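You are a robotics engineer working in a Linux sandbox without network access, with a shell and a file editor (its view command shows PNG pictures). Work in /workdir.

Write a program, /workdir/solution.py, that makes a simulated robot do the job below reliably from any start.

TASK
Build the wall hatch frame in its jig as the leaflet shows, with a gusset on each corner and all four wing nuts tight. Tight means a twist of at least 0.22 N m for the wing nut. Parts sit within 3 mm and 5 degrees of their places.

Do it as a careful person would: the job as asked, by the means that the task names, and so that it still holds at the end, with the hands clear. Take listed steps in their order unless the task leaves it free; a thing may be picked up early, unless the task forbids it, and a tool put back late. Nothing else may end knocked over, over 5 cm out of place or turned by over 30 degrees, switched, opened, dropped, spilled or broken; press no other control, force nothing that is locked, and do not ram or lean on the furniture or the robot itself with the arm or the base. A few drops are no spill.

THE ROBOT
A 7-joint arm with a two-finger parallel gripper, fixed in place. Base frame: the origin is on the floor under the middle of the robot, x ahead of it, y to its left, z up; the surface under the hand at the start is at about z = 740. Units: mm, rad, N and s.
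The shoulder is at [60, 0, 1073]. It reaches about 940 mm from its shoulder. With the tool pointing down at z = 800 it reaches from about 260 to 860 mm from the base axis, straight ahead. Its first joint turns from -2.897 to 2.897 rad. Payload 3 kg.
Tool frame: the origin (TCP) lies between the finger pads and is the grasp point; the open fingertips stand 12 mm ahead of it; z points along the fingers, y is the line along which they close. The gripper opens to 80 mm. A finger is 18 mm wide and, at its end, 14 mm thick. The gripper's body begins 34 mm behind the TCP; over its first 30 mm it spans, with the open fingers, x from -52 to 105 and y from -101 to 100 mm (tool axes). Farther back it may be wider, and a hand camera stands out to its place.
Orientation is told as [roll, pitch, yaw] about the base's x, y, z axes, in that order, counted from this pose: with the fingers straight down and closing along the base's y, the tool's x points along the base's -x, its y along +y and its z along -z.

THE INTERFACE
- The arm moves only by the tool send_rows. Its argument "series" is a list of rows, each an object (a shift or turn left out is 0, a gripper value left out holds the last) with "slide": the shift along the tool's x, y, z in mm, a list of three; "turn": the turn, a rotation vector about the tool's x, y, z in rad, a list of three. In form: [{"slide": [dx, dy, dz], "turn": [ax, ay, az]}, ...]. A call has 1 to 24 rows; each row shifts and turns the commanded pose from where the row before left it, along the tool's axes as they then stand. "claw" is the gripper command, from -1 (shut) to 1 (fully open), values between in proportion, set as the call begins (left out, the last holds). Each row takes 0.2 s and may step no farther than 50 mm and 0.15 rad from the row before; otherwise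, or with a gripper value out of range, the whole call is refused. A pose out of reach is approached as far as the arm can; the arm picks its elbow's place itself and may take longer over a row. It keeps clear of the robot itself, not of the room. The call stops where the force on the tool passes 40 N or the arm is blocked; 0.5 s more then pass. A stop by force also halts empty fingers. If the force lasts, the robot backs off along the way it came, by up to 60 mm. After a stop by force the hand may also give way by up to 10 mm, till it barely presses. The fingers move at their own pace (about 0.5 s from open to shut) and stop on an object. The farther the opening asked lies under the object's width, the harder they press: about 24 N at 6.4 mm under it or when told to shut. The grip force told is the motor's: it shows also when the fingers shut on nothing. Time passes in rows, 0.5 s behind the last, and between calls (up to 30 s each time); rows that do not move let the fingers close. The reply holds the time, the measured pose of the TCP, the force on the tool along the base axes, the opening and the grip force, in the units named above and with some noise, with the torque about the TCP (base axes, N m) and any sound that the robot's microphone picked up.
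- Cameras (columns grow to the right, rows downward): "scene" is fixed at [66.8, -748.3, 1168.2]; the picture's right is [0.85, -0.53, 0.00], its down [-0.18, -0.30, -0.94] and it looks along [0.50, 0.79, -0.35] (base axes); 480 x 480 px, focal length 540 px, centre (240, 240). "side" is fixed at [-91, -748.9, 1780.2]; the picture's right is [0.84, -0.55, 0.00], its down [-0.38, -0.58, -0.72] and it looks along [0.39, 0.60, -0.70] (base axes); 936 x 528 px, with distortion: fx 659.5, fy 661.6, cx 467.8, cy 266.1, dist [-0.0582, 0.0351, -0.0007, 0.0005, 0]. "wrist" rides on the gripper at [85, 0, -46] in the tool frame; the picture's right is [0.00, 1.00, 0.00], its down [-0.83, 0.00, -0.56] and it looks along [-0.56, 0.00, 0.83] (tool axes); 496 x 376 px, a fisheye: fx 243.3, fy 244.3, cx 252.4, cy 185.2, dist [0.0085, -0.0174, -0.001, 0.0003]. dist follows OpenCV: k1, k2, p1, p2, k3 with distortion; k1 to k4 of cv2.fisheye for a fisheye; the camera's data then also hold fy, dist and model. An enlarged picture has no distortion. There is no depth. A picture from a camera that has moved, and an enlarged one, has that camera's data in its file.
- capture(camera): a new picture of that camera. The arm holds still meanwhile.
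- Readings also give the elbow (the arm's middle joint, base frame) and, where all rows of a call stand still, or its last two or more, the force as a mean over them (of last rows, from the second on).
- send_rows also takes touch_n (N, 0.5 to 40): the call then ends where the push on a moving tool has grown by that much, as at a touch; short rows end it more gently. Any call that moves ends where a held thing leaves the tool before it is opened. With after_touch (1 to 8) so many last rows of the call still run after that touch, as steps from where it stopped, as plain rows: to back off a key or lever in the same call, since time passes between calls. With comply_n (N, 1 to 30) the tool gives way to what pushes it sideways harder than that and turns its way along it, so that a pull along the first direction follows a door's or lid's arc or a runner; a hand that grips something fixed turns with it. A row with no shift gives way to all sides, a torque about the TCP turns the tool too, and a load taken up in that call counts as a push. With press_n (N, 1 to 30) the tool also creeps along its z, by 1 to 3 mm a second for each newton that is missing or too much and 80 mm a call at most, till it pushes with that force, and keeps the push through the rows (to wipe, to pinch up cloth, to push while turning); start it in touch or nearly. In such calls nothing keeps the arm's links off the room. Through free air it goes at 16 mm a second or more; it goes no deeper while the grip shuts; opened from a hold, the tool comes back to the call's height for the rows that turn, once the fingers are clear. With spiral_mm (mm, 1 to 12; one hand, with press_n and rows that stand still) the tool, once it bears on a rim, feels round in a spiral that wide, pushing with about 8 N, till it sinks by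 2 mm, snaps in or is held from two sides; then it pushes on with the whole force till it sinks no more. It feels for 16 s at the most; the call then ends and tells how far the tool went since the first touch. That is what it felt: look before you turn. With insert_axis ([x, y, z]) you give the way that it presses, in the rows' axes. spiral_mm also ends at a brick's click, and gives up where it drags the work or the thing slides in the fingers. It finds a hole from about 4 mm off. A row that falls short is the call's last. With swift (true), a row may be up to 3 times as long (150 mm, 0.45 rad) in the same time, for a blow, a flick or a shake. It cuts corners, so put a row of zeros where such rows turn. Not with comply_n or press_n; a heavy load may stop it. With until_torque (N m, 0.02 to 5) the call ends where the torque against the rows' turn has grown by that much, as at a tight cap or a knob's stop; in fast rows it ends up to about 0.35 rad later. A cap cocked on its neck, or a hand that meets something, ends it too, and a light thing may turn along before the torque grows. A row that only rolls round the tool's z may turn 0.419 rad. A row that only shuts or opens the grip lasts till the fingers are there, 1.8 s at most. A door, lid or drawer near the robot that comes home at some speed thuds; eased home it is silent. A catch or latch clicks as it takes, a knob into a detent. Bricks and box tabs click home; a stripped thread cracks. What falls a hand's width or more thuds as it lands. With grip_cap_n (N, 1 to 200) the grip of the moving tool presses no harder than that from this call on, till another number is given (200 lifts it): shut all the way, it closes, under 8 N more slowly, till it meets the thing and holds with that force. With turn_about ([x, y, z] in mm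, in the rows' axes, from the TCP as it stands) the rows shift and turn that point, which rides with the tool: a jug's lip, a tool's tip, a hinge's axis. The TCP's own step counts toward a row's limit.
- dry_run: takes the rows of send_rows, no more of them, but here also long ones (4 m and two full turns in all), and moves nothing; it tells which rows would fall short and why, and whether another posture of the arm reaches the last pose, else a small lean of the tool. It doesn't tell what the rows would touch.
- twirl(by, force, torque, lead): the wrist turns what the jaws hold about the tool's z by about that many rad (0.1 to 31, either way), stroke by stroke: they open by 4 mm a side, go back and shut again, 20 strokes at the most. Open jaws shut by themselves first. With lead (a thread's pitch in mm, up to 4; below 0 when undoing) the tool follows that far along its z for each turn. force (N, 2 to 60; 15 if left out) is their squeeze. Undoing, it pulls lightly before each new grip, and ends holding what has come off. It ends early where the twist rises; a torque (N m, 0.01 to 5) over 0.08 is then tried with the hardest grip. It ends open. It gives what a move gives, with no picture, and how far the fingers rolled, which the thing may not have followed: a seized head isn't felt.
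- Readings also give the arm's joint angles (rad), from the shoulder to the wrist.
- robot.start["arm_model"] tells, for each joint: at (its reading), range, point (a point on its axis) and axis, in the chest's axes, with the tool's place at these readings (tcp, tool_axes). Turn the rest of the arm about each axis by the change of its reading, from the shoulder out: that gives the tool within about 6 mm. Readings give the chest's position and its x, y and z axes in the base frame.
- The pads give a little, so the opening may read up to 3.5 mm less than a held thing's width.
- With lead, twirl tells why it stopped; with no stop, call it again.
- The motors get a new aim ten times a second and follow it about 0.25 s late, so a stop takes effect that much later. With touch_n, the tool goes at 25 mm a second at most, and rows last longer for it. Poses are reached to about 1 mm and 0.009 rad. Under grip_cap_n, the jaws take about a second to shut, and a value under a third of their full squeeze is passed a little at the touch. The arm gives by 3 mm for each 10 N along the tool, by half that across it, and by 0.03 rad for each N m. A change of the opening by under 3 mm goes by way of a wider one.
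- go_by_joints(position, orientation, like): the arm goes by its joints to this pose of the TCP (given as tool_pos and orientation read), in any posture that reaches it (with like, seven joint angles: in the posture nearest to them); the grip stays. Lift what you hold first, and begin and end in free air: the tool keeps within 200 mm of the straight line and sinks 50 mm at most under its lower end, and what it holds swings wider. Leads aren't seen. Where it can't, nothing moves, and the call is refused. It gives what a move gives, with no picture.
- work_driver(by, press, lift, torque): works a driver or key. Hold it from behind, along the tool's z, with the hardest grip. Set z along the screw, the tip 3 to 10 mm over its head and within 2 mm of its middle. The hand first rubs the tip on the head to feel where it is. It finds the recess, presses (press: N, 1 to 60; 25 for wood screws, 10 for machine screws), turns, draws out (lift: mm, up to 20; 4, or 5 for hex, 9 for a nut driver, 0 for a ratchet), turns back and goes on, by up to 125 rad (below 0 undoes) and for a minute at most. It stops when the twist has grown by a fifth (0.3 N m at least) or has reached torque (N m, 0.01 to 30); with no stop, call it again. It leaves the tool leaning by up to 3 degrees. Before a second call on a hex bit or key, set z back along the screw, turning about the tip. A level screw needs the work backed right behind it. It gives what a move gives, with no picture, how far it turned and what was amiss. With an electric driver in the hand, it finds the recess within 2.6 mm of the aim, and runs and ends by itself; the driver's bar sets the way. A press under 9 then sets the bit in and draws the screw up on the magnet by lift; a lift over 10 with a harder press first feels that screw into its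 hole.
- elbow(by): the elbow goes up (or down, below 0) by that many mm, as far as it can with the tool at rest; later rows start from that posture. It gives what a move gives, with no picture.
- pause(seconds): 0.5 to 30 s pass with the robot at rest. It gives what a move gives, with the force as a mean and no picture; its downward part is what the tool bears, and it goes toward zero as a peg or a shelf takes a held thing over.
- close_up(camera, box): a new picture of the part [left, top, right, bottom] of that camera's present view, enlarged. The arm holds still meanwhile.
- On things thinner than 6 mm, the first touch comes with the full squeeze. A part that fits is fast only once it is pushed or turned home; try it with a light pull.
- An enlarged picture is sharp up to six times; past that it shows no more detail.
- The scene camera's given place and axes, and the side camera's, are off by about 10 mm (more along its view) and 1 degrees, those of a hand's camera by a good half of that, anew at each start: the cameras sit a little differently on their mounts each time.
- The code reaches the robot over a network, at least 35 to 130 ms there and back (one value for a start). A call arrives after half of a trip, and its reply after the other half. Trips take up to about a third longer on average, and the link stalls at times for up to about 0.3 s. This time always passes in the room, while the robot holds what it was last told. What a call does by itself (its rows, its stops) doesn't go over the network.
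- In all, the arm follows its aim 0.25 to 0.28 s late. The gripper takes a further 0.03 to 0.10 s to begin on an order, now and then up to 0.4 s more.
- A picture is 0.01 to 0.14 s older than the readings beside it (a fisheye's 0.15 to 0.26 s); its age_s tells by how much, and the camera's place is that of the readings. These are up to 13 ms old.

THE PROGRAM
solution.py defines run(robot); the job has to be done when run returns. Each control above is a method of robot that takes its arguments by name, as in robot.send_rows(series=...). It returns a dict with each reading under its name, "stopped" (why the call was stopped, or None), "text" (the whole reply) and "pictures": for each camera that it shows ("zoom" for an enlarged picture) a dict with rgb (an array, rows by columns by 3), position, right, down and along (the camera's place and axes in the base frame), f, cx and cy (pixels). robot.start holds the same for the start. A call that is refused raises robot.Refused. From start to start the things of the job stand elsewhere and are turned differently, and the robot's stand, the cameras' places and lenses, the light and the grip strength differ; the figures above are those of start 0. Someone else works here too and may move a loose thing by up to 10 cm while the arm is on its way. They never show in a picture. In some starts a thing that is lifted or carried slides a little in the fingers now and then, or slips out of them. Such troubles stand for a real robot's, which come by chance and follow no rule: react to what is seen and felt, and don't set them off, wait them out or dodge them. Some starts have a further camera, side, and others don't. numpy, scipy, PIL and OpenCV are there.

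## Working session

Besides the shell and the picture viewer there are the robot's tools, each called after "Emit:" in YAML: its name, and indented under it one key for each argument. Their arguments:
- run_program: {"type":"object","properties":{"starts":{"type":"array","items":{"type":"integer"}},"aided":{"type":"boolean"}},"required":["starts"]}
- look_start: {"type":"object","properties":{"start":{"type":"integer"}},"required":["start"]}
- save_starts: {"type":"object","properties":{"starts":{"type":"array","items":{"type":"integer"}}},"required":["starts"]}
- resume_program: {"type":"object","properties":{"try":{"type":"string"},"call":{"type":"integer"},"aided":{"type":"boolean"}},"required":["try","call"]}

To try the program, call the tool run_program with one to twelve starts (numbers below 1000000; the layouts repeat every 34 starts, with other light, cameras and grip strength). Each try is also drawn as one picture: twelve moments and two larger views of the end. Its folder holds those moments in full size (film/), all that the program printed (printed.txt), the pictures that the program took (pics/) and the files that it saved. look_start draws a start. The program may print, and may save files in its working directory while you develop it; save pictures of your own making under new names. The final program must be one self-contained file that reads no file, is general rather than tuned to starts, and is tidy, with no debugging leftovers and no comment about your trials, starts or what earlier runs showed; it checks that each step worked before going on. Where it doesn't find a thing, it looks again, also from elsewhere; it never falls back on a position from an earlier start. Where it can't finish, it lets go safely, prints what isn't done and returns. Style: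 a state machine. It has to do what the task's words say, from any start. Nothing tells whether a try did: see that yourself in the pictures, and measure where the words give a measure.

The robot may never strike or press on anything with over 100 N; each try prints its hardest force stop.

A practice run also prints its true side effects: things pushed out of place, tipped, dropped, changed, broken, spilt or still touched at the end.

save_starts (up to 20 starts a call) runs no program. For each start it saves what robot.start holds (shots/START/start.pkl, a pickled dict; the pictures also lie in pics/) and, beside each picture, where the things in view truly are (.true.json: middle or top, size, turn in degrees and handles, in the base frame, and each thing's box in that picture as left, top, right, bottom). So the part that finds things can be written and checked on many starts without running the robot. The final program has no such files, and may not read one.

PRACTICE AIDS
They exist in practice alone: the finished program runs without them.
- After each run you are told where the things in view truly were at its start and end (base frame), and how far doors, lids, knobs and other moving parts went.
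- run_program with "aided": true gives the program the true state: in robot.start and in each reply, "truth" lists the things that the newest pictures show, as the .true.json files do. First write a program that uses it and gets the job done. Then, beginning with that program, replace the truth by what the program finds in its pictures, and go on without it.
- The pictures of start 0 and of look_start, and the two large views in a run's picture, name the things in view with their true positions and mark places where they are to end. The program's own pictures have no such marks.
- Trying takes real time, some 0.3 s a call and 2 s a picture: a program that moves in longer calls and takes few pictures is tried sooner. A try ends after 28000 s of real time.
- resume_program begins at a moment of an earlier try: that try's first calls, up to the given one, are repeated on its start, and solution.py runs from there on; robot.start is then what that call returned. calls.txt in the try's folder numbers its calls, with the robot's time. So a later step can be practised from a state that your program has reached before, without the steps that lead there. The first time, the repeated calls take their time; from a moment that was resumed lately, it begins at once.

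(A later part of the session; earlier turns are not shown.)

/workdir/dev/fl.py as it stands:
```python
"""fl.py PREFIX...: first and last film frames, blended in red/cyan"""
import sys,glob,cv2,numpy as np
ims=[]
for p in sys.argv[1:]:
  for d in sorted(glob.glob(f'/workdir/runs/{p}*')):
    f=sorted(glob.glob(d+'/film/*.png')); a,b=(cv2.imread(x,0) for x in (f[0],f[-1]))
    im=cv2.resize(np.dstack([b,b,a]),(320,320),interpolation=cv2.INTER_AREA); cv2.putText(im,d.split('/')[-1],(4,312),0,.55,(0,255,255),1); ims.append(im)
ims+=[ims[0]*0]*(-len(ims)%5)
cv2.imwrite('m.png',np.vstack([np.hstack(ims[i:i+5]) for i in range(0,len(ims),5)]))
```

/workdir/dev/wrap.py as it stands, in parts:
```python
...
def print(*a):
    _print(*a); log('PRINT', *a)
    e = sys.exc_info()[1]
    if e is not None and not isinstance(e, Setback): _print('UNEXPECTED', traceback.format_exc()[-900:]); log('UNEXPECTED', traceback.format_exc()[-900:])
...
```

Emit:
run_program:
  starts: [700,701,702,703,704,705,706,707,708,709]

```text
start 700: the program ran to its end; ended at 1462 s after 719 calls; force stops 0; side effects: none; picture: runs/042_start700/film.png
truly, at the start (base frame, mm): notched rail middle [314.0, 564.0, 768.0], turned 52.0 degrees; drilled end stud middle [275.0, 713.0, 759.0], turned 27.0 degrees; grooved inner stud middle [683.0, 397.0, 759.0], turned 50.0 degrees; notched rail middle [317.0, 659.0, 768.0], turned 47.0 degrees; drilled end stud middle [242.0, 796.0, 759.0], turned 50.0 degrees; grooved inner stud middle [680.0, 319.0, 759.0], turned 44.0 degrees; short blocking piece middle [591.0, 192.0, 753.0], turned 138.0 degrees; short blocking piece middle [824.0, 340.0, 753.0], turned 55.0 degrees; short blocking piece middle [688.0, 263.0,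 753.0], turned -134.0 degrees; short blocking piece middle [776.0, 216.0, 753.0], turned -136.0 degrees; short blocking piece middle [643.0, 75.0, 753.0], turned 129.0 degrees; corner gusset middle [106.0, 597.0, 746.0], turned 24.0 degrees; corner gusset middle [269.0, 409.0, 746.0], turned 118.0 degrees; corner gusset middle [395.0, 353.0, 746.0], turned -41.0 degrees; corner gusset middle [480.0, 252.0, 746.0], turned -19.0 degrees; wing nut middle [182.0, 620.0, 749.0], turned -19.0 degrees
truly, at the end (base frame, mm): notched rail middle [549.0, 541.0, 781.0], turned 135.0 degrees; drilled end stud middle [392.0, 570.0, 771.0], turned -135.0 degrees; grooved inner stud middle [515.0, 446.0, 771.0], turned 45.0 degrees; notched rail middle [420.0, 414.0, 781.0], turned 135.0 degrees; drilled end stud middle [576.0, 384.0, 771.0], turned 45.0 degrees; grooved inner stud middle [454.0, 508.0, 771.0], turned -135.0 degrees; short blocking piece middle [485.0, 478.0, 777.0], turned -45.0 degrees; short blocking piece middle [521.0, 392.0, 777.0], turned -45.0 degrees; short blocking piece middle [570.0, 439.0, 777.0], turned 135.0 degrees; short blocking piece middle [400.0, 515.0, 777.0], turned -45.0 degrees; short blocking piece middle [448.0, 563.0, 777.0], turned 135.0 degrees; corner gusset middle [512.0, 343.0, 796.0], turned 45.0 degrees; corner gusset middle [457.0, 612.0, 796.0], turned -135.0 degrees; corner gusset middle [619.0, 449.0, 796.0], turned 134.0 degrees; corner gusset middle [350.0, 506.0, 796.0], turned -45.0 degrees; wing nut middle [640.0, 448.0, 811.0], turned -133.0 degrees
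bring: the part has slipped out of the fingers

start 701: the program ran to its end; ended at 1271 s after 485 calls; force stops 0; side effects: none; picture: runs/042_start701/film.png
truly, at the start (base frame, mm): notched rail middle [341.0, 587.0, 768.0], turned 49.0 degrees; drilled end stud middle [238.0, 676.0, 759.0], turned 44.0 degrees; grooved inner stud middle [600.0, 244.0, 759.0], turned 174.0 degrees; notched rail middle [325.0, 669.0, 768.0], turned 55.0 degrees; drilled end stud middle [190.0, 699.0, 759.0], turned 50.0 degrees; grooved inner stud middle [543.0, 570.0, 759.0], turned -44.0 degrees; short blocking piece middle [521.0, 105.0, 753.0], turned 2.0 degrees; short blocking piece middle [890.0, 287.0, 753.0], turned 87.0 degrees; short blocking piece middle [793.0, 317.0, 753.0], turned 126.0 degrees; short blocking piece middle [714.0, 286.0, 753.0], turned 159.0 degrees; short blocking piece middle [694.0, 384.0, 753.0], turned 66.0 degrees; corner gusset middle [226.0, 383.0, 746.0], turned -45.0 degrees; corner gusset middle [301.0, 340.0, 746.0], turned -36.0 degrees; corner gusset middle [351.0, 288.0, 746.0], turned -46.0 degrees; corner gusset middle [427.0, 199.0, 746.0], turned -147.0 degrees; wing nut middle [122.0, 495.0, 749.0], turned 99.0 degrees
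truly, at the end (base frame, mm): notched rail middle [341.0, 587.0, 768.0], turned 49.0 degrees; drilled end stud middle [238.0, 676.0, 759.0], turned 44.0 degrees; grooved inner stud middle [600.0, 244.0, 759.0], turned 174.0 degrees; notched rail middle [325.0, 669.0, 768.0], turned 55.0 degrees; drilled end stud middle [190.0, 699.0, 759.0], turned 50.0 degrees; grooved inner stud middle [627.0, 177.0, 749.0], turned 174.0 degrees; short blocking piece middle [521.0, 105.0, 753.0], turned 2.0 degrees; short blocking piece middle [890.0, 287.0, 753.0], turned 87.0 degrees; short blocking piece middle [793.0, 317.0, 753.0], turned 126.0 degrees; short blocking piece middle [714.0, 286.0, 753.0], turned 159.0 degrees; short blocking piece middle [694.0, 384.0, 753.0], turned 66.0 degrees; corner gusset middle [226.0, 383.0, 746.0], turned -45.0 degrees; corner gusset middle [301.0, 340.0, 746.0], turned -36.0 degrees; corner gusset middle [351.0, 288.0, 746.0], turned -46.0 degrees; corner gusset middle [427.0, 199.0, 746.0], turned -147.0 degrees; wing nut middle [122.0, 495.0, 749.0], turned 99.0 degrees
bring: the part has slipped out of the fingers
Not done: 2 x rail.
Not done: 2 x end stud.
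Not done: 2 x inner stud.
Not done: 5 x block.
Not done: 4 x gusset.
Not done: 4 x wing nut.

start 702: the program ran to its end; ended at 1323 s after 665 calls; force stops 0; side effects: none; picture: runs/042_start702/film.png
truly, at the start (base frame, mm): notched rail middle [342.0, 514.0, 768.0], turned 41.0 degrees; drilled end stud middle [276.0, 619.0, 759.0], turned 45.0 degrees; grooved inner stud middle [559.0, 473.0, 759.0], turned -39.0 degrees; notched rail middle [275.0, 554.0, 768.0], turned 46.0 degrees; drilled end stud middle [137.0, 684.0, 755.0], turned 156.0 degrees; grooved inner stud middle [708.0, 256.0, 759.0], turned 50.0 degrees; short blocking piece middle [584.0, 152.0, 753.0], turned -133.0 degrees; short blocking piece middle [702.0, 94.0, 753.0], turned -29.0 degrees; short blocking piece middle [606.0, 250.0, 753.0], turned -116.0 degrees; short blocking piece middle [679.0, 349.0, 753.0], turned -55.0 degrees; short blocking piece middle [783.0, 206.0, 753.0], turned 65.0 degrees; corner gusset middle [211.0, 368.0, 746.0], turned -31.0 degrees; corner gusset middle [273.0, 289.0, 746.0], turned 23.0 degrees; corner gusset middle [331.0, 209.0, 746.0], turned -35.0 degrees; corner gusset middle [386.0, 161.0, 746.0], turned -130.0 degrees; wing nut middle [50.0, 477.0, 749.0], turned 15.0 degrees
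truly, at the end (base frame, mm): notched rail middle [513.0, 435.0, 781.0], turned -45.0 degrees; drilled end stud middle [357.0, 464.0, 771.0], turned -135.0 degrees; grooved inner stud middle [480.0, 341.0, 771.0], turned 45.0 degrees; notched rail middle [385.0, 307.0, 781.0], turned -45.0 degrees; drilled end stud middle [541.0, 279.0, 771.0], turned 45.0 degrees; grooved inner stud middle [419.0, 402.0, 771.0], turned -135.0 degrees; short blocking piece middle [450.0, 371.0, 777.0], turned 134.0 degrees; short blocking piece middle [412.0, 457.0, 777.0], turned 135.0 degrees; short blocking piece middle [364.0, 409.0, 777.0], turned -45.0 degrees; short blocking piece middle [534.0, 334.0, 777.0], turned 135.0 degrees; short blocking piece middle [487.0, 285.0, 777.0], turned -46.0 degrees; corner gusset middle [421.0, 507.0, 796.0], turned -136.0 degrees; corner gusset middle [583.0, 343.0, 796.0], turned 135.0 degrees; corner gusset middle [315.0, 400.0, 796.0], turned -46.0 degrees; corner gusset middle [476.0, 237.0, 796.0], turned 46.0 degrees; wing nut middle [605.0, 343.0, 811.0], turned -118.0 degrees

start 703: the program ran to its end; ended at 1309 s after 665 calls; force stops 0; side effects: none; picture: runs/042_start703/film.png
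truly, at the start (base frame, mm): notched rail middle [297.0, 495.0, 768.0], turned 45.0 degrees; drilled end stud middle [256.0, 612.0, 759.0], turned 48.0 degrees; grooved inner stud middle [635.0, 273.0, 759.0], turned 46.0 degrees; notched rail middle [292.0, 558.0, 768.0], turned 40.0 degrees; drilled end stud middle [198.0, 711.0, 759.0], turned 8.0 degrees; grooved inner stud middle [742.0, 312.0, 759.0], turned 43.0 degrees; short blocking piece middle [598.0, 0.0, 753.0], turned -93.0 degrees; short blocking piece middle [635.0, 195.0, 753.0], turned 34.0 degrees; short blocking piece middle [789.0, 271.0, 753.0], turned 28.0 degrees; short blocking piece middle [655.0, 108.0, 753.0], turned -49.0 degrees; short blocking piece middle [732.0, 159.0, 753.0], turned -156.0 degrees; corner gusset middle [270.0, 368.0, 746.0], turned 100.0 degrees; corner gusset middle [368.0, 281.0, 746.0], turned -37.0 degrees; corner gusset middle [433.0, 226.0, 746.0], turned -158.0 degrees; corner gusset middle [523.0, 155.0, 746.0], turned -104.0 degrees; wing nut middle [150.0, 455.0, 749.0], turned 52.0 degrees
truly, at the end (base frame, mm): notched rail middle [549.0, 471.0, 781.0], turned -45.0 degrees; drilled end stud middle [393.0, 499.0, 771.0], turned -135.0 degrees; grooved inner stud middle [454.0, 438.0, 771.0], turned -135.0 degrees; notched rail middle [420.0, 343.0, 781.0], turned -45.0 degrees; drilled end stud middle [576.0, 314.0, 771.0], turned 45.0 degrees; grooved inner stud middle [515.0, 376.0, 771.0], turned 45.0 degrees; short blocking piece middle [485.0, 407.0, 777.0], turned 135.0 degrees; short blocking piece middle [448.0, 493.0, 777.0], turned 135.0 degrees; short blocking piece middle [399.0, 445.0, 777.0], turned 135.0 degrees; short blocking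 piece middle [570.0, 369.0, 777.0], turned 134.0 degrees; short blocking piece middle [521.0, 321.0, 777.0], turned 134.0 degrees; corner gusset middle [619.0, 379.0, 796.0], turned 134.0 degrees; corner gusset middle [350.0, 435.0, 796.0], turned -46.0 degrees; corner gusset middle [512.0, 272.0, 796.0], turned 44.0 degrees; corner gusset middle [457.0, 542.0, 796.0], turned -136.0 degrees; wing nut middle [456.0, 563.0, 811.0], turned 79.0 degrees

start 704: the program ran to its end; ended at 1743 s after 835 calls; force stops 0; side effects: none; picture: runs/042_start704/film.png
truly, at the start (base frame, mm): notched rail middle [280.0, 612.0, 768.0], turned 43.0 degrees; drilled end stud middle [249.0, 747.0, 759.0], turned 56.0 degrees; grooved inner stud middle [582.0, 378.0, 759.0], turned 40.0 degrees; notched rail middle [251.0, 648.0, 768.0], turned 47.0 degrees; drilled end stud middle [260.0, 853.0, 759.0], turned 42.0 degrees; grooved inner stud middle [616.0, 291.0, 759.0], turned 45.0 degrees; short blocking piece middle [566.0, 191.0, 753.0], turned 45.0 degrees; short blocking piece middle [786.0, 496.0, 753.0], turned 66.0 degrees; short blocking piece middle [710.0, 258.0, 753.0], turned 102.0 degrees; short blocking piece middle [617.0, 155.0, 753.0], turned 134.0 degrees; short blocking piece middle [591.0, 79.0, 753.0], turned -179.0 degrees; corner gusset middle [234.0, 477.0, 746.0], turned -45.0 degrees; corner gusset middle [306.0, 406.0, 746.0], turned -127.0 degrees; corner gusset middle [368.0, 340.0, 746.0], turned -69.0 degrees; corner gusset middle [472.0, 235.0, 746.0], turned -134.0 degrees; wing nut middle [120.0, 671.0, 749.0], turned -171.0 degrees
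truly, at the end (base frame, mm): notched rail middle [513.0, 577.0, 781.0], turned -45.0 degrees; drilled end stud middle [357.0, 605.0, 771.0], turned -135.0 degrees; grooved inner stud middle [479.0, 481.0, 771.0], turned 45.0 degrees; notched rail middle [385.0, 448.0, 781.0], turned 135.0 degrees; drilled end stud middle [541.0, 420.0, 771.0], turned 45.0 degrees; grooved inner stud middle [419.0, 544.0, 771.0], turned -135.0 degrees; short blocking piece middle [534.0, 475.0, 777.0], turned -45.0 degrees; short blocking piece middle [486.0, 427.0, 777.0], turned -45.0 degrees; short blocking piece middle [364.0, 551.0, 777.0], turned -45.0 degrees; short blocking piece middle [412.0, 598.0, 777.0], turned -45.0 degrees; short blocking piece middle [449.0, 512.0, 777.0], turned -46.0 degrees; corner gusset middle [315.0, 542.0, 796.0], turned -45.0 degrees; corner gusset middle [583.0, 484.0, 796.0], turned 136.0 degrees; corner gusset middle [477.0, 378.0, 796.0], turned 45.0 degrees; corner gusset middle [421.0, 648.0, 796.0], turned -135.0 degrees; wing nut middle [421.0, 669.0, 811.0], turned 134.0 degrees
bring: the part has slipped out of the fingers
start_thread: the wing nut does not catch its thread

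start 705: the program ran to its end; ended at 1291 s after 676 calls; force stops 0; side effects: none; picture: runs/042_start705/film.png
truly, at the start (base frame, mm): notched rail middle [524.0, 394.0, 768.0], turned 6.0 degrees; drilled end stud middle [625.0, 501.0, 759.0], turned -4.0 degrees; grooved inner stud middle [652.0, -7.0, 759.0], turned -9.0 degrees; notched rail middle [565.0, 452.0, 768.0], turned 1.0 degrees; drilled end stud middle [581.0, 593.0, 759.0], turned -1.0 degrees; grooved inner stud middle [568.0, -67.0, 759.0], turned 0.0 degrees; short blocking piece middle [382.0, -193.0, 753.0], turned 106.0 degrees; short blocking piece middle [460.0, -167.0, 753.0], turned -113.0 degrees; short blocking piece middle [778.0, -69.0, 753.0], turned -14.0 degrees; short blocking piece middle [768.0, -185.0, 753.0], turned -106.0 degrees; short blocking piece middle [641.0, -159.0, 753.0], turned -137.0 degrees; corner gusset middle [397.0, 314.0, 746.0], turned -103.0 degrees; corner gusset middle [378.0, 238.0, 746.0], turned -89.0 degrees; corner gusset middle [424.0, 148.0, 746.0], turned -16.0 degrees; corner gusset middle [368.0, 4.0, 746.0], turned 67.0 degrees; wing nut middle [473.0, 529.0, 749.0], turned -12.0 degrees
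truly, at the end (base frame, mm): notched rail middle [670.0, 195.0, 781.0], turned 90.0 degrees; drilled end stud middle [580.0, 325.0, 771.0], turned 180.0 degrees; grooved inner stud middle [580.0, 151.0, 771.0], turned 0.0 degrees; notched rail middle [489.0, 195.0, 781.0], turned 90.0 degrees; drilled end stud middle [579.0, 64.0, 771.0], turned 0.0 degrees; grooved inner stud middle [580.0, 238.0, 771.0], turned 180.0 degrees; short blocking piece middle [547.0, 281.0, 777.0], turned 90.0 degrees; short blocking piece middle [613.0, 107.0, 777.0], turned -90.0 degrees; short blocking piece middle [580.0, 194.0, 777.0], turned 90.0 degrees; short blocking piece middle [614.0, 281.0, 777.0], turned -90.0 degrees; short blocking piece middle [545.0, 108.0, 777.0], turned 89.0 degrees; corner gusset middle [655.0, 80.0, 796.0], turned 89.0 degrees; corner gusset middle [505.0, 310.0, 796.0], turned -89.0 degrees; corner gusset middle [504.0, 79.0, 796.0], turned 0.0 degrees; corner gusset middle [656.0, 310.0, 796.0], turned 179.0 degrees; wing nut middle [671.0, 325.0, 811.0], turned 43.0 degrees

start 706: the program ran to its end; ended at 564 s after 300 calls; force stops 0; side effects: none; picture: runs/042_start706/film.png
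truly, at the start (base frame, mm): notched rail middle [319.0, 687.0, 768.0], turned 43.0 degrees; drilled end stud middle [271.0, 760.0, 759.0], turned 47.0 degrees; grooved inner stud middle [566.0, 339.0, 759.0], turned 42.0 degrees; notched rail middle [250.0, 677.0, 768.0], turned 45.0 degrees; drilled end stud middle [136.0, 769.0, 759.0], turned 46.0 degrees; grooved inner stud middle [641.0, 342.0, 759.0], turned 45.0 degrees; short blocking piece middle [522.0, 182.0, 753.0], turned 145.0 degrees; short blocking piece middle [695.0, 338.0, 753.0], turned -133.0 degrees; short blocking piece middle [707.0, 215.0, 753.0], turned -137.0 degrees; short blocking piece middle [658.0, 235.0, 753.0], turned -144.0 degrees; short blocking piece middle [798.0, 463.0, 753.0], turned -62.0 degrees; corner gusset middle [170.0, 518.0, 746.0], turned 130.0 degrees; corner gusset middle [233.0, 465.0, 746.0], turned 68.0 degrees; corner gusset middle [319.0, 396.0, 746.0], turned 76.0 degrees; corner gusset middle [441.0, 304.0, 746.0], turned -152.0 degrees; wing nut middle [131.0, 618.0, 749.0], turned 40.0 degrees
truly, at the end (base frame, mm): notched rail middle [514.0, 577.0, 780.0], turned 135.0 degrees; drilled end stud middle [356.0, 605.0, 771.0], turned -135.0 degrees; grooved inner stud middle [480.0, 482.0, 771.0], turned 45.0 degrees; notched rail middle [385.0, 448.0, 780.0], turned 135.0 degrees; drilled end stud middle [541.0, 420.0, 771.0], turned 45.0 degrees; grooved inner stud middle [419.0, 544.0, 771.0], turned -135.0 degrees; short blocking piece middle [449.0, 512.0, 777.0], turned -46.0 degrees; short blocking piece middle [412.0, 599.0, 777.0], turned -44.0 degrees; short blocking piece middle [364.0, 550.0, 777.0], turned -44.0 degrees; short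 blocking piece middle [534.0, 474.0, 777.0], turned 135.0 degrees; short blocking piece middle [819.0, 475.0, 749.0], turned -63.0 degrees; corner gusset middle [170.0, 518.0, 746.0], turned 130.0 degrees; corner gusset middle [233.0, 465.0, 746.0], turned 68.0 degrees; corner gusset middle [319.0, 396.0, 746.0], turned 76.0 degrees; corner gusset middle [441.0, 304.0, 746.0], turned -152.0 degrees; wing nut middle [131.0, 618.0, 749.0], turned 40.0 degrees
grasp: the fingers did not get the block as meant
No block can be got at.
Not done: 1 x block.
Not done: 4 x gusset.
Not done: 4 x wing nut.

start 707: the program ran to its end; ended at 1398 s after 678 calls; force stops 0; side effects: none; picture: runs/042_start707/film.png
truly, at the start (base frame, mm): notched rail middle [587.0, 190.0, 768.0], turned 11.0 degrees; drilled end stud middle [562.0, 308.0, 759.0], turned -174.0 degrees; grooved inner stud middle [555.0, -222.0, 759.0], turned 3.0 degrees; notched rail middle [555.0, 252.0, 768.0], turned 0.0 degrees; drilled end stud middle [692.0, 369.0, 759.0], turned 6.0 degrees; grooved inner stud middle [548.0, -175.0, 759.0], turned 0.0 degrees; short blocking piece middle [644.0, -273.0, 753.0], turned 163.0 degrees; short blocking piece middle [542.0, -295.0, 753.0], turned 35.0 degrees; short blocking piece middle [751.0, -378.0, 753.0], turned 115.0 degrees; short blocking piece middle [534.0, -384.0, 753.0], turned -4.0 degrees; short blocking piece middle [633.0, -381.0, 753.0], turned 14.0 degrees; corner gusset middle [401.0, 103.0, 746.0], turned -86.0 degrees; corner gusset middle [380.0, -99.0, 746.0], turned -87.0 degrees; corner gusset middle [370.0, 227.0, 746.0], turned 171.0 degrees; corner gusset middle [392.0, -238.0, 746.0], turned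 60.0 degrees; wing nut middle [530.0, 356.0, 749.0], turned -4.0 degrees
truly, at the end (base frame, mm): notched rail middle [489.0, -5.0, 781.0], turned 90.0 degrees; drilled end stud middle [580.0, 126.0, 771.0], turned 180.0 degrees; grooved inner stud middle [580.0, -48.0, 771.0], turned 0.0 degrees; notched rail middle [671.0, -5.0, 781.0], turned -90.0 degrees; drilled end stud middle [580.0, -136.0, 771.0], turned 0.0 degrees; grooved inner stud middle [580.0, 39.0, 771.0], turned -180.0 degrees; short blocking piece middle [580.0, -5.0, 777.0], turned 90.0 degrees; short blocking piece middle [614.0, 83.0, 777.0], turned 90.0 degrees; short blocking piece middle [546.0, 83.0, 777.0], turned -90.0 degrees; short blocking piece middle [613.0, -91.0, 777.0], turned -90.0 degrees; short blocking piece middle [546.0, -92.0, 777.0], turned -90.0 degrees; corner gusset middle [504.0, -120.0, 796.0], turned 0.0 degrees; corner gusset middle [505.0, 110.0, 796.0], turned -90.0 degrees; corner gusset middle [655.0, -119.0, 796.0], turned 87.0 degrees; corner gusset middle [656.0, 111.0, 796.0], turned 179.0 degrees; wing nut middle [489.0, -136.0, 811.0], turned 24.0 degrees
bring: the part has slipped out of the fingers

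start 708: the program ran to its end; ended at 1388 s after 715 calls; force stops 0; side effects: none; picture: runs/042_start708/film.png
truly, at the start (base frame, mm): notched rail middle [307.0, 631.0, 768.0], turned 41.0 degrees; drilled end stud middle [228.0, 732.0, 759.0], turned 46.0 degrees; grooved inner stud middle [576.0, 389.0, 759.0], turned 40.0 degrees; notched rail middle [297.0, 717.0, 768.0], turned 40.0 degrees; drilled end stud middle [191.0, 769.0, 759.0], turned 49.0 degrees; grooved inner stud middle [657.0, 339.0, 759.0], turned 41.0 degrees; short blocking piece middle [594.0, 184.0, 753.0], turned 50.0 degrees; short blocking piece middle [601.0, 116.0, 753.0], turned -132.0 degrees; short blocking piece middle [520.0, 209.0, 753.0], turned -71.0 degrees; short blocking piece middle [716.0, 279.0, 753.0], turned 47.0 degrees; short blocking piece middle [772.0, 351.0, 753.0], turned -97.0 degrees; corner gusset middle [170.0, 496.0, 746.0], turned 145.0 degrees; corner gusset middle [245.0, 454.0, 746.0], turned -157.0 degrees; corner gusset middle [328.0, 370.0, 746.0], turned 12.0 degrees; corner gusset middle [402.0, 299.0, 746.0], turned 105.0 degrees; wing nut middle [40.0, 659.0, 749.0], turned 142.0 degrees
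truly, at the end (base frame, mm): notched rail middle [513.0, 577.0, 781.0], turned 135.0 degrees; drilled end stud middle [357.0, 605.0, 771.0], turned -135.0 degrees; grooved inner stud middle [480.0, 482.0, 771.0], turned 45.0 degrees; notched rail middle [385.0, 449.0, 781.0], turned 135.0 degrees; drilled end stud middle [541.0, 420.0, 771.0], turned 45.0 degrees; grooved inner stud middle [419.0, 544.0, 771.0], turned -135.0 degrees; short blocking piece middle [413.0, 598.0, 777.0], turned 135.0 degrees; short blocking piece middle [534.0, 475.0, 777.0], turned 135.0 degrees; short blocking piece middle [449.0, 512.0, 777.0], turned -45.0 degrees; short blocking piece middle [486.0, 427.0, 777.0], turned -45.0 degrees; short blocking piece middle [364.0, 550.0, 777.0], turned -45.0 degrees; corner gusset middle [422.0, 647.0, 796.0], turned -134.0 degrees; corner gusset middle [583.0, 484.0, 796.0], turned 134.0 degrees; corner gusset middle [477.0, 377.0, 796.0], turned 45.0 degrees; corner gusset middle [314.0, 541.0, 796.0], turned -45.0 degrees; wing nut middle [477.0, 356.0, 811.0], turned 77.0 degrees

start 709: the program ran to its end; ended at 1301 s after 675 calls; force stops 0; side effects: none; picture: runs/042_start709/film.png
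truly, at the start (base frame, mm): notched rail middle [226.0, 513.0, 768.0], turned 49.0 degrees; drilled end stud middle [177.0, 618.0, 759.0], turned -136.0 degrees; grooved inner stud middle [520.0, 247.0, 759.0], turned 58.0 degrees; notched rail middle [214.0, 571.0, 768.0], turned 45.0 degrees; drilled end stud middle [192.0, 776.0, 759.0], turned 8.0 degrees; grooved inner stud middle [605.0, 421.0, 759.0], turned 129.0 degrees; short blocking piece middle [549.0, 3.0, 753.0], turned -146.0 degrees; short blocking piece middle [631.0, 228.0, 753.0], turned -45.0 degrees; short blocking piece middle [789.0, 412.0, 753.0], turned -60.0 degrees; short blocking piece middle [739.0, 194.0, 753.0], turned -97.0 degrees; short blocking piece middle [595.0, 110.0, 753.0], turned 136.0 degrees; corner gusset middle [206.0, 355.0, 746.0], turned 39.0 degrees; corner gusset middle [258.0, 310.0, 746.0], turned -42.0 degrees; corner gusset middle [345.0, 263.0, 746.0], turned -27.0 degrees; corner gusset middle [395.0, 166.0, 746.0], turned 41.0 degrees; wing nut middle [123.0, 644.0, 749.0], turned -171.0 degrees
truly, at the end (base frame, mm): notched rail middle [478.0, 470.0, 781.0], turned 135.0 degrees; drilled end stud middle [321.0, 499.0, 771.0], turned -135.0 degrees; grooved inner stud middle [383.0, 438.0, 771.0], turned -135.0 degrees; notched rail middle [349.0, 342.0, 781.0], turned 135.0 degrees; drilled end stud middle [505.0, 314.0, 771.0], turned 45.0 degrees; grooved inner stud middle [444.0, 376.0, 771.0], turned 45.0 degrees; short blocking piece middle [414.0, 407.0, 777.0], turned -45.0 degrees; short blocking piece middle [499.0, 369.0, 777.0], turned -45.0 degrees; short blocking piece middle [451.0, 321.0, 777.0], turned 135.0 degrees; short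 blocking piece middle [328.0, 444.0, 777.0], turned 135.0 degrees; short blocking piece middle [376.0, 493.0, 777.0], turned -45.0 degrees; corner gusset middle [442.0, 272.0, 796.0], turned 46.0 degrees; corner gusset middle [278.0, 435.0, 796.0], turned -46.0 degrees; corner gusset middle [547.0, 378.0, 796.0], turned 135.0 degrees; corner gusset middle [386.0, 542.0, 796.0], turned -135.0 degrees; wing nut middle [257.0, 435.0, 811.0], turned -89.0 degrees
```

```bash
cd /workdir/dev; cp -r src src_v6; cp ../solution.py solution_v6.py; export OMP_NUM_THREADS=1; python3 fl.py 042; cat ps.py; ls ../runs/042_start701/pics | wc -l; awk '{print $1,$2,$3,$4,$5}' ../runs/042_start701/calls.txt | head -5; tail -30 ../runs/042_start706/calls.txt | cut -c1-200
```

```text
"""ps.py RUN from to [size]: sheet of the zoom pictures (close ones only unless 'all'), with call numbers"""
import sys,glob,json,cv2,numpy as np
d=f'/workdir/runs/{sys.argv[1]}'; a,b=int(sys.argv[2]),int(sys.argv[3]); S=int(sys.argv[4]) if len(sys.argv)>4 else 200
calls=[l.split() for l in open(d+'/calls.txt') if 'close_up' in l]
pics=sorted(glob.glob(d+'/pics/*_zoom.png'),key=lambda f:int(f.split('/')[-1].split('_')[0]))[-len(calls):]
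ims=[];wide=0
for c,p in zip(calls,pics):
    j=json.load(open(p[:-4]+'.json'))
    if not a<=int(c[0])<=b: continue
    if 'all' not in sys.argv and j['position'][2]>960 and j['f']<360: continue
    im=cv2.resize(cv2.imread(p),(S,S),interpolation=cv2.INTER_AREA); im=cv2.convertScaleAbs(im,alpha=1.3)
    cv2.putText(im,f"{c[0]} {float(c[1]):.0f}s z{j['position'][2]:.0f}",(2,12),0,.42,(0,255,255),1); ims.append(im)
n=1600//S; ims+=[ims[0]*0]*(-len(ims)%n)
cv2.imwrite(sys.argv[5] if len(sys.argv)>5 and sys.argv[5].endswith('png') else 'm.png',np.vstack([np.hstack(ims[i:i+n]) for i in range(0,len(ims),n)]))
368
1 4.0 s send_rows 
2 4.1 s close_up 
3 9.6 s send_rows 
4 11.0 s send_rows 
5 11.2 s close_up 
271 496.7 s send_rows
272 498.8 s send_rows
273 500.3 s send_rows
274 501.7 s send_rows
275 502.7 s send_rows
276 504.4 s send_rows
277 508.4 s send_rows
278 508.5 s close_up
279 510.4 s send_rows
280 510.5 s close_up
281 512.7 s send_rows
282 512.7 s close_up
283 514.7 s send_rows
284 514.8 s close_up
285 516.8 s send_rows
286 516.8 s close_up
287 518.8 s send_rows
288 518.8 s close_up
289 520.8 s send_rows
290 520.9 s close_up
291 522.9 s send_rows
292 522.9 s close_up
293 540.1 s send_rows
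294 540.1 s close_up
295 542.1 s send_rows
296 542.2 s close_up
297 544.5 s send_rows
298 544.6 s close_up
299 563.5 s send_rows
300 563.5 s close_up
```

View /workdir/dev/m.png

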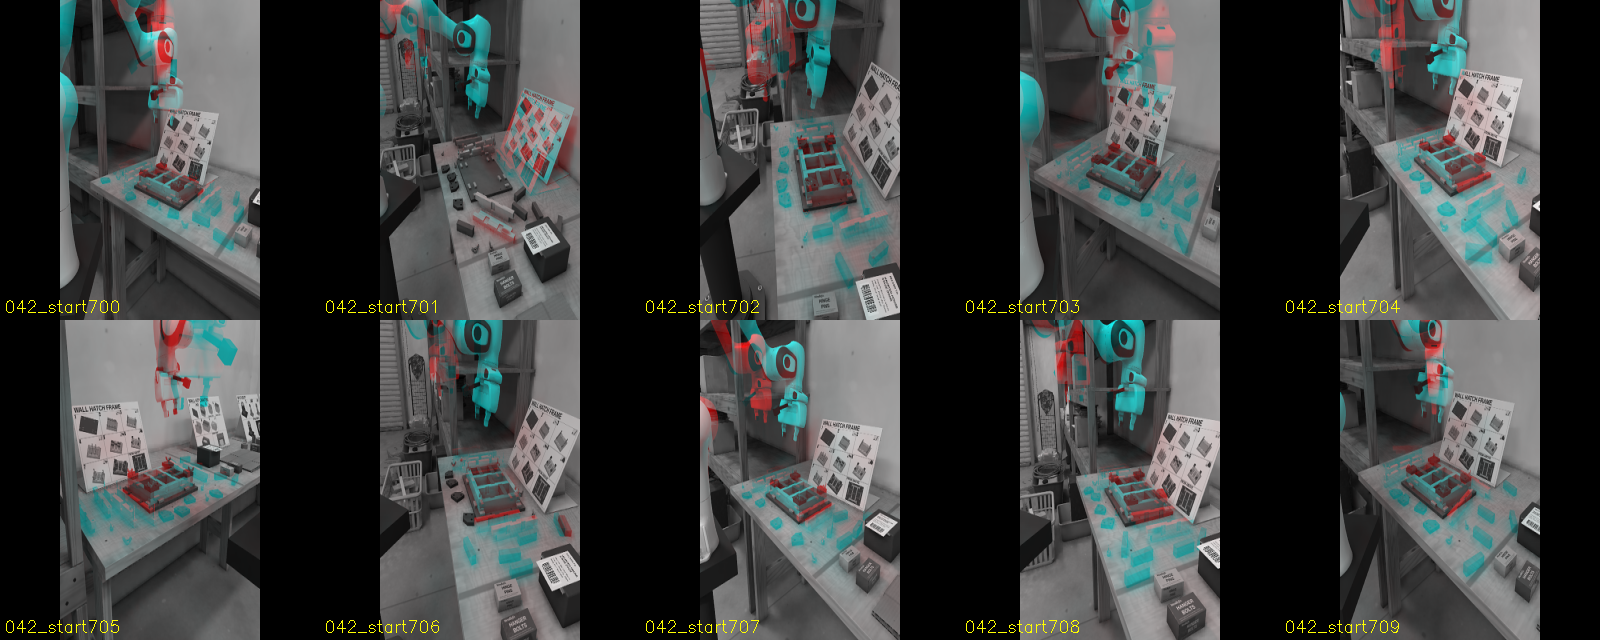

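View /workdir/runs/042_start701/film.png

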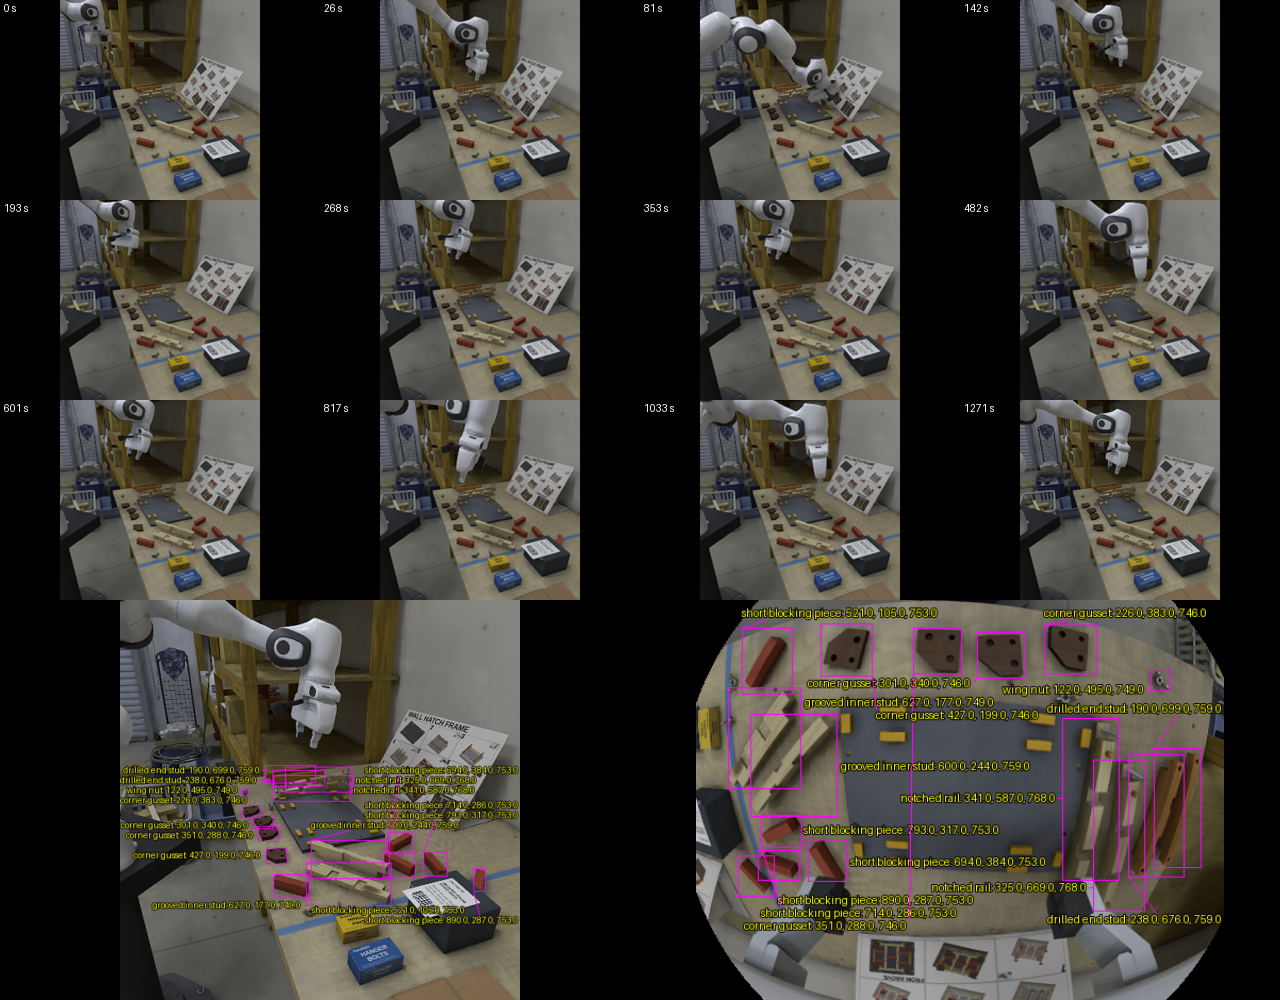

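```bash
cd /workdir/runs; for d in 042_* 038_*; do echo $d $(stat -c %y $d/film.png | cut -c12-19) first $(ls -tr --time-style=+%T -l $d/pics | sed -n 2p | awk '{print $6}') last $(ls -t --time-style=+%T -l $d/pics | sed -n 2p | awk '{print $6}'); done; grep -H "real" 0[0-3]*/printed.txt | awk '$2>550' | cut -c1-70 | tail -40
```

```text
042_start700 00:00:00 first 00:00:00 last 00:00:00
042_start701 00:00:00 first 00:00:00 last 00:00:00
042_start702 00:00:00 first 00:00:00 last 00:00:00
042_start703 00:00:00 first 00:00:00 last 00:00:00
042_start704 00:00:00 first 00:00:00 last 00:00:00
042_start705 00:00:00 first 00:00:00 last 00:00:00
042_start706 00:00:00 first 00:00:00 last 00:00:00
042_start707 00:00:00 first 00:00:00 last 00:00:00
042_start708 00:00:00 first 00:00:00 last 00:00:00
042_start709 00:00:00 first 00:00:00 last 00:00:00
038_start21 00:00:00 first 00:00:00 last 00:00:00
022_start0/printed.txt:calls 682 real 2126
022_start1/printed.txt:calls 639 real 2069
022_start3/printed.txt:calls 652 real 2148
022_start4/printed.txt:calls 709 real 2159
022_start7/printed.txt:calls 633 real 2109
025_start1/printed.txt:calls 656 real 2168
025_start2/printed.txt:calls 643 real 2022
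025_start3/printed.txt:calls 667 real 2159
025_start5/printed.txt:calls 729 real 2311
025_start6/printed.txt:calls 856 real 3163
025_start7/printed.txt:calls 718 real 2466
025_start8/printed.txt:calls 685 real 2307
025_start9/printed.txt:calls 654 real 2149
026_start0/printed.txt:calls 2436 real 24534
026_start10/printed.txt:calls 2334 real 22558
026_start12/printed.txt:calls 2307 real 22243
026_start13/printed.txt:calls 2346 real 22548
026_start14/printed.txt:calls 2377 real 23261
026_start16/printed.txt:calls 2423 real 24470
026_start4/printed.txt:calls 2371 real 24253
026_start6/printed.txt:calls 2137 real 9439
029_start17/printed.txt:calls 647 real 1839
029_start18/printed.txt:calls 718 real 2103
029_start19/printed.txt:calls 711 real 1963
029_start20/printed.txt:calls 711 real 1968
029_start23/printed.txt:calls 808 real 2538
029_start24/printed.txt:calls 699 real 1860
038_start21/printed.txt:calls 560 real 2309
039_start25/printed.txt:calls 665 real 1735
039_start26/printed.txt:calls 757 real 1908
039_start27/printed.txt:calls 681 real 1731
039_start28/printed.txt:calls 756 real 1802
039_start29/printed.txt:calls 764 real 1779
039_start30/printed.txt:calls 1130 real 2976
039_start31/printed.txt:calls 723 real 1683
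039_start32/printed.txt:calls 675 real 1581
039_start33/printed.txt:calls 659 real 1566
```

```bash
cd /workdir/dev; export OMP_NUM_THREADS=1; python3 - <<'E'
import cv2,glob,numpy as np
fs=sorted(glob.glob('/workdir/runs/042_start701/film/*'))
print([f.split('/')[-1] for f in fs])
ims=[cv2.resize(cv2.imread(f),(480,480)) for f in fs[:6]]
cv2.imwrite('m2.png',np.vstack([np.hstack(ims[:3]),np.hstack(ims[3:6])]))
E
python3 ps.py 042_start701 28 200 200 m3.png; cmp ../solution.py solution_v6.py && echo "solution.py = tested build"; grep -nE "open\(.*['\"]|pickle|truth|start [0-9]|TODO" ../solution.py; wc -l ../solution.py
```

```text
['00_0s.png', '01_26s.png', '02_81s.png', '03_142s.png', '04_193s.png', '05_268s.png', '06_353s.png', '07_482s.png', '08_601s.png', '09_817s.png', '10_1033s.png', '11_1271s.png']
solution.py = tested build
1769 ../solution.py
```

View /workdir/dev/m2.png

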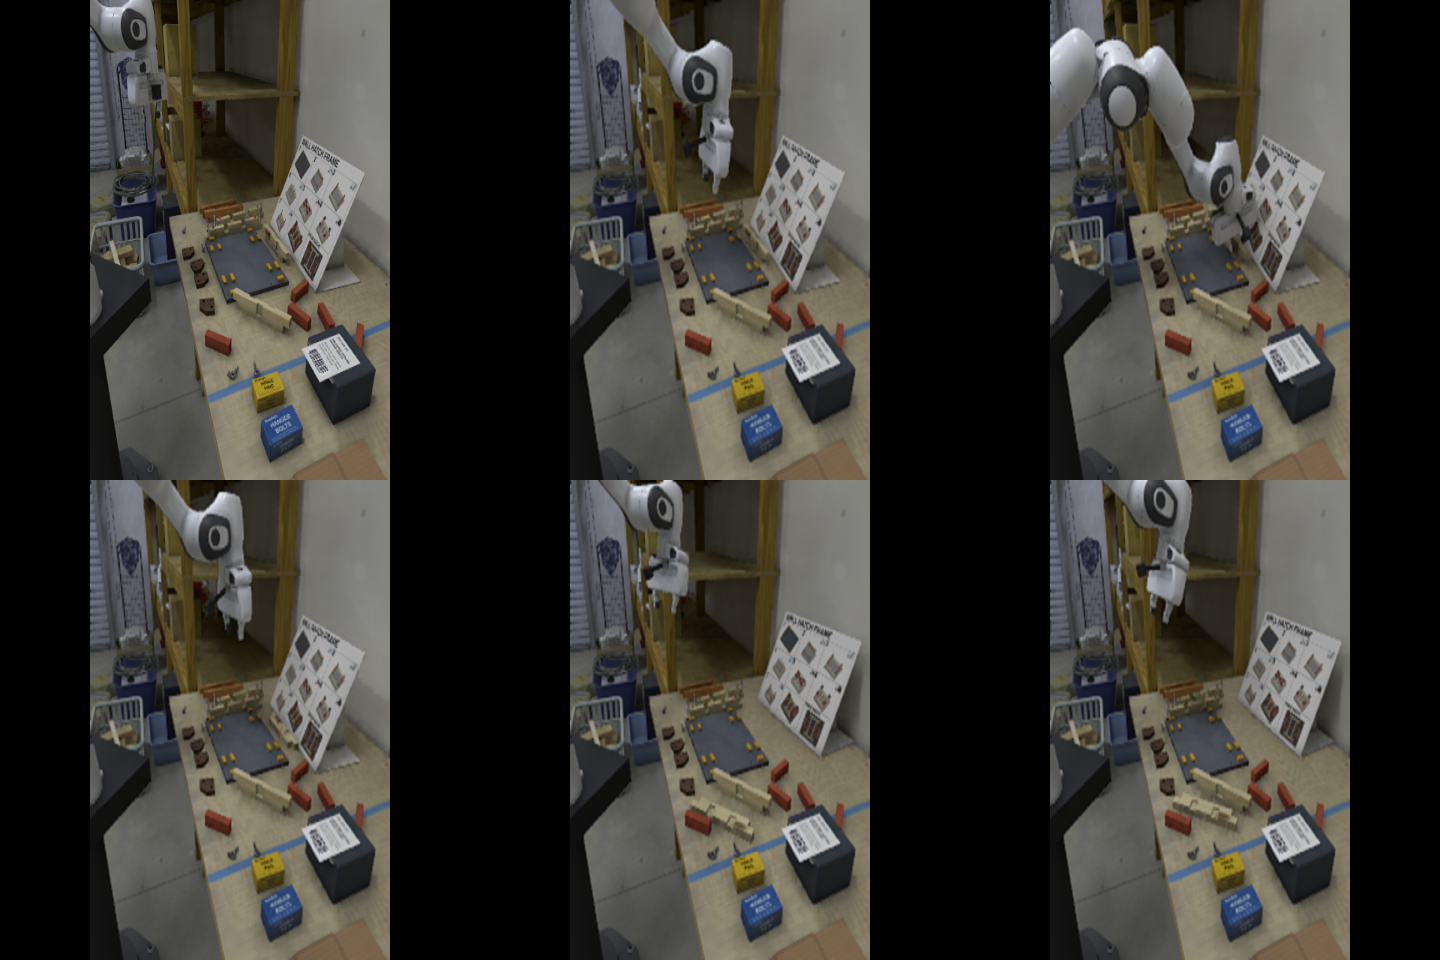

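View /workdir/dev/m3.png

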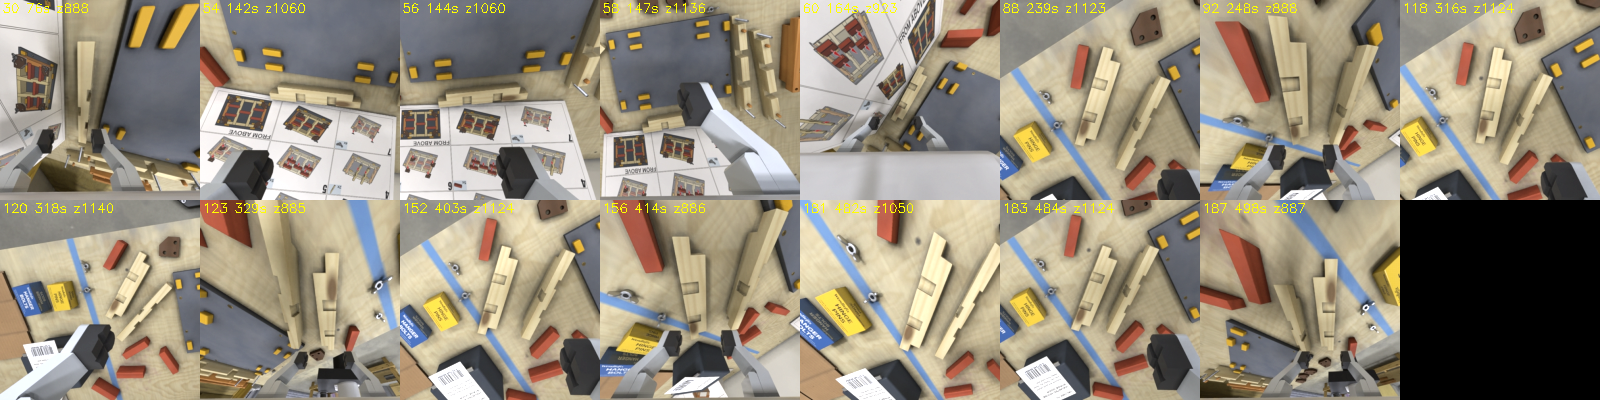

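View /workdir/runs/042_start706/film.png

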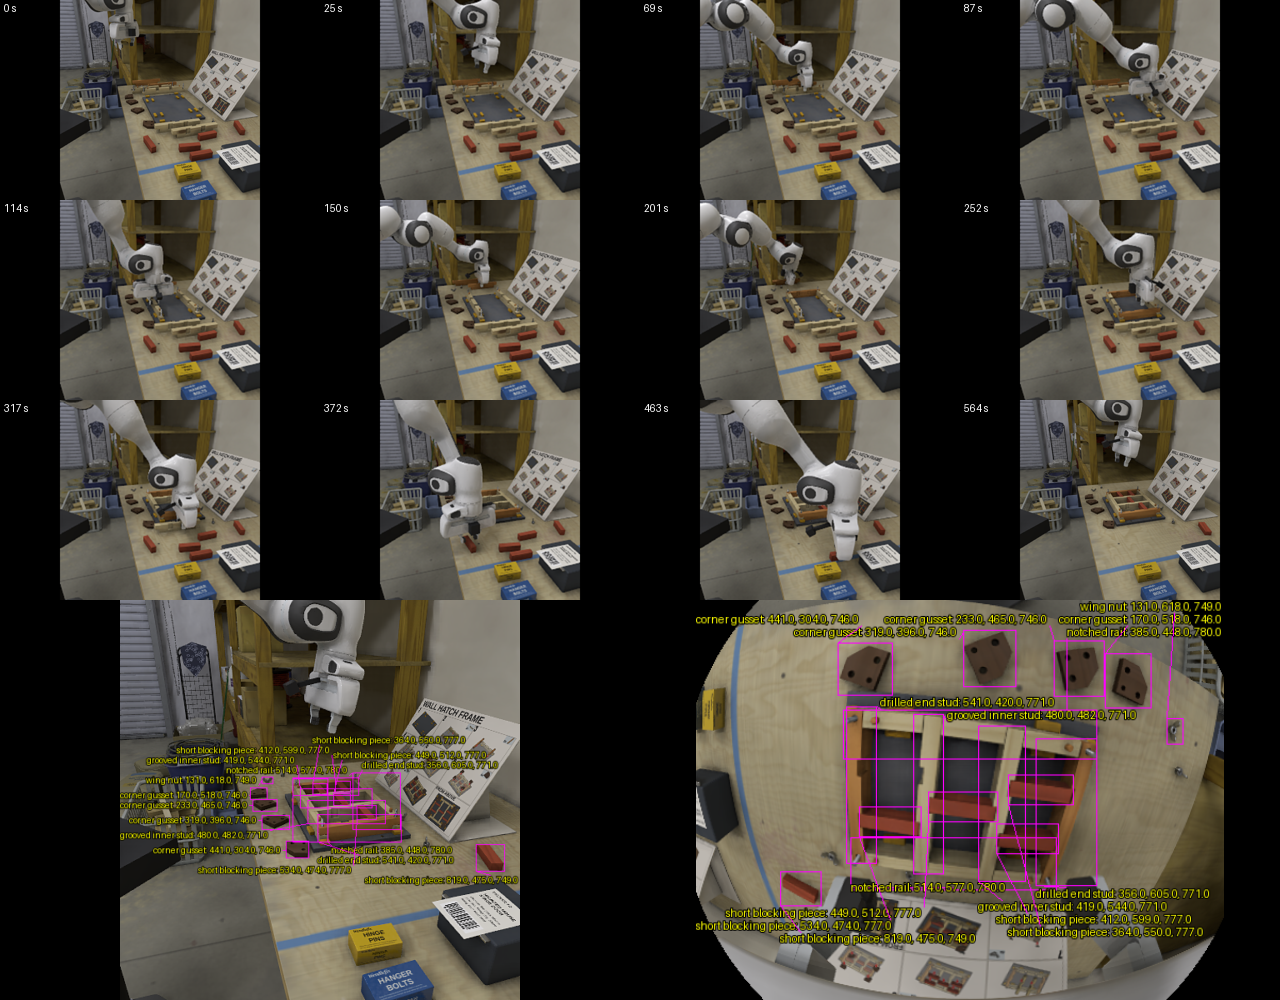

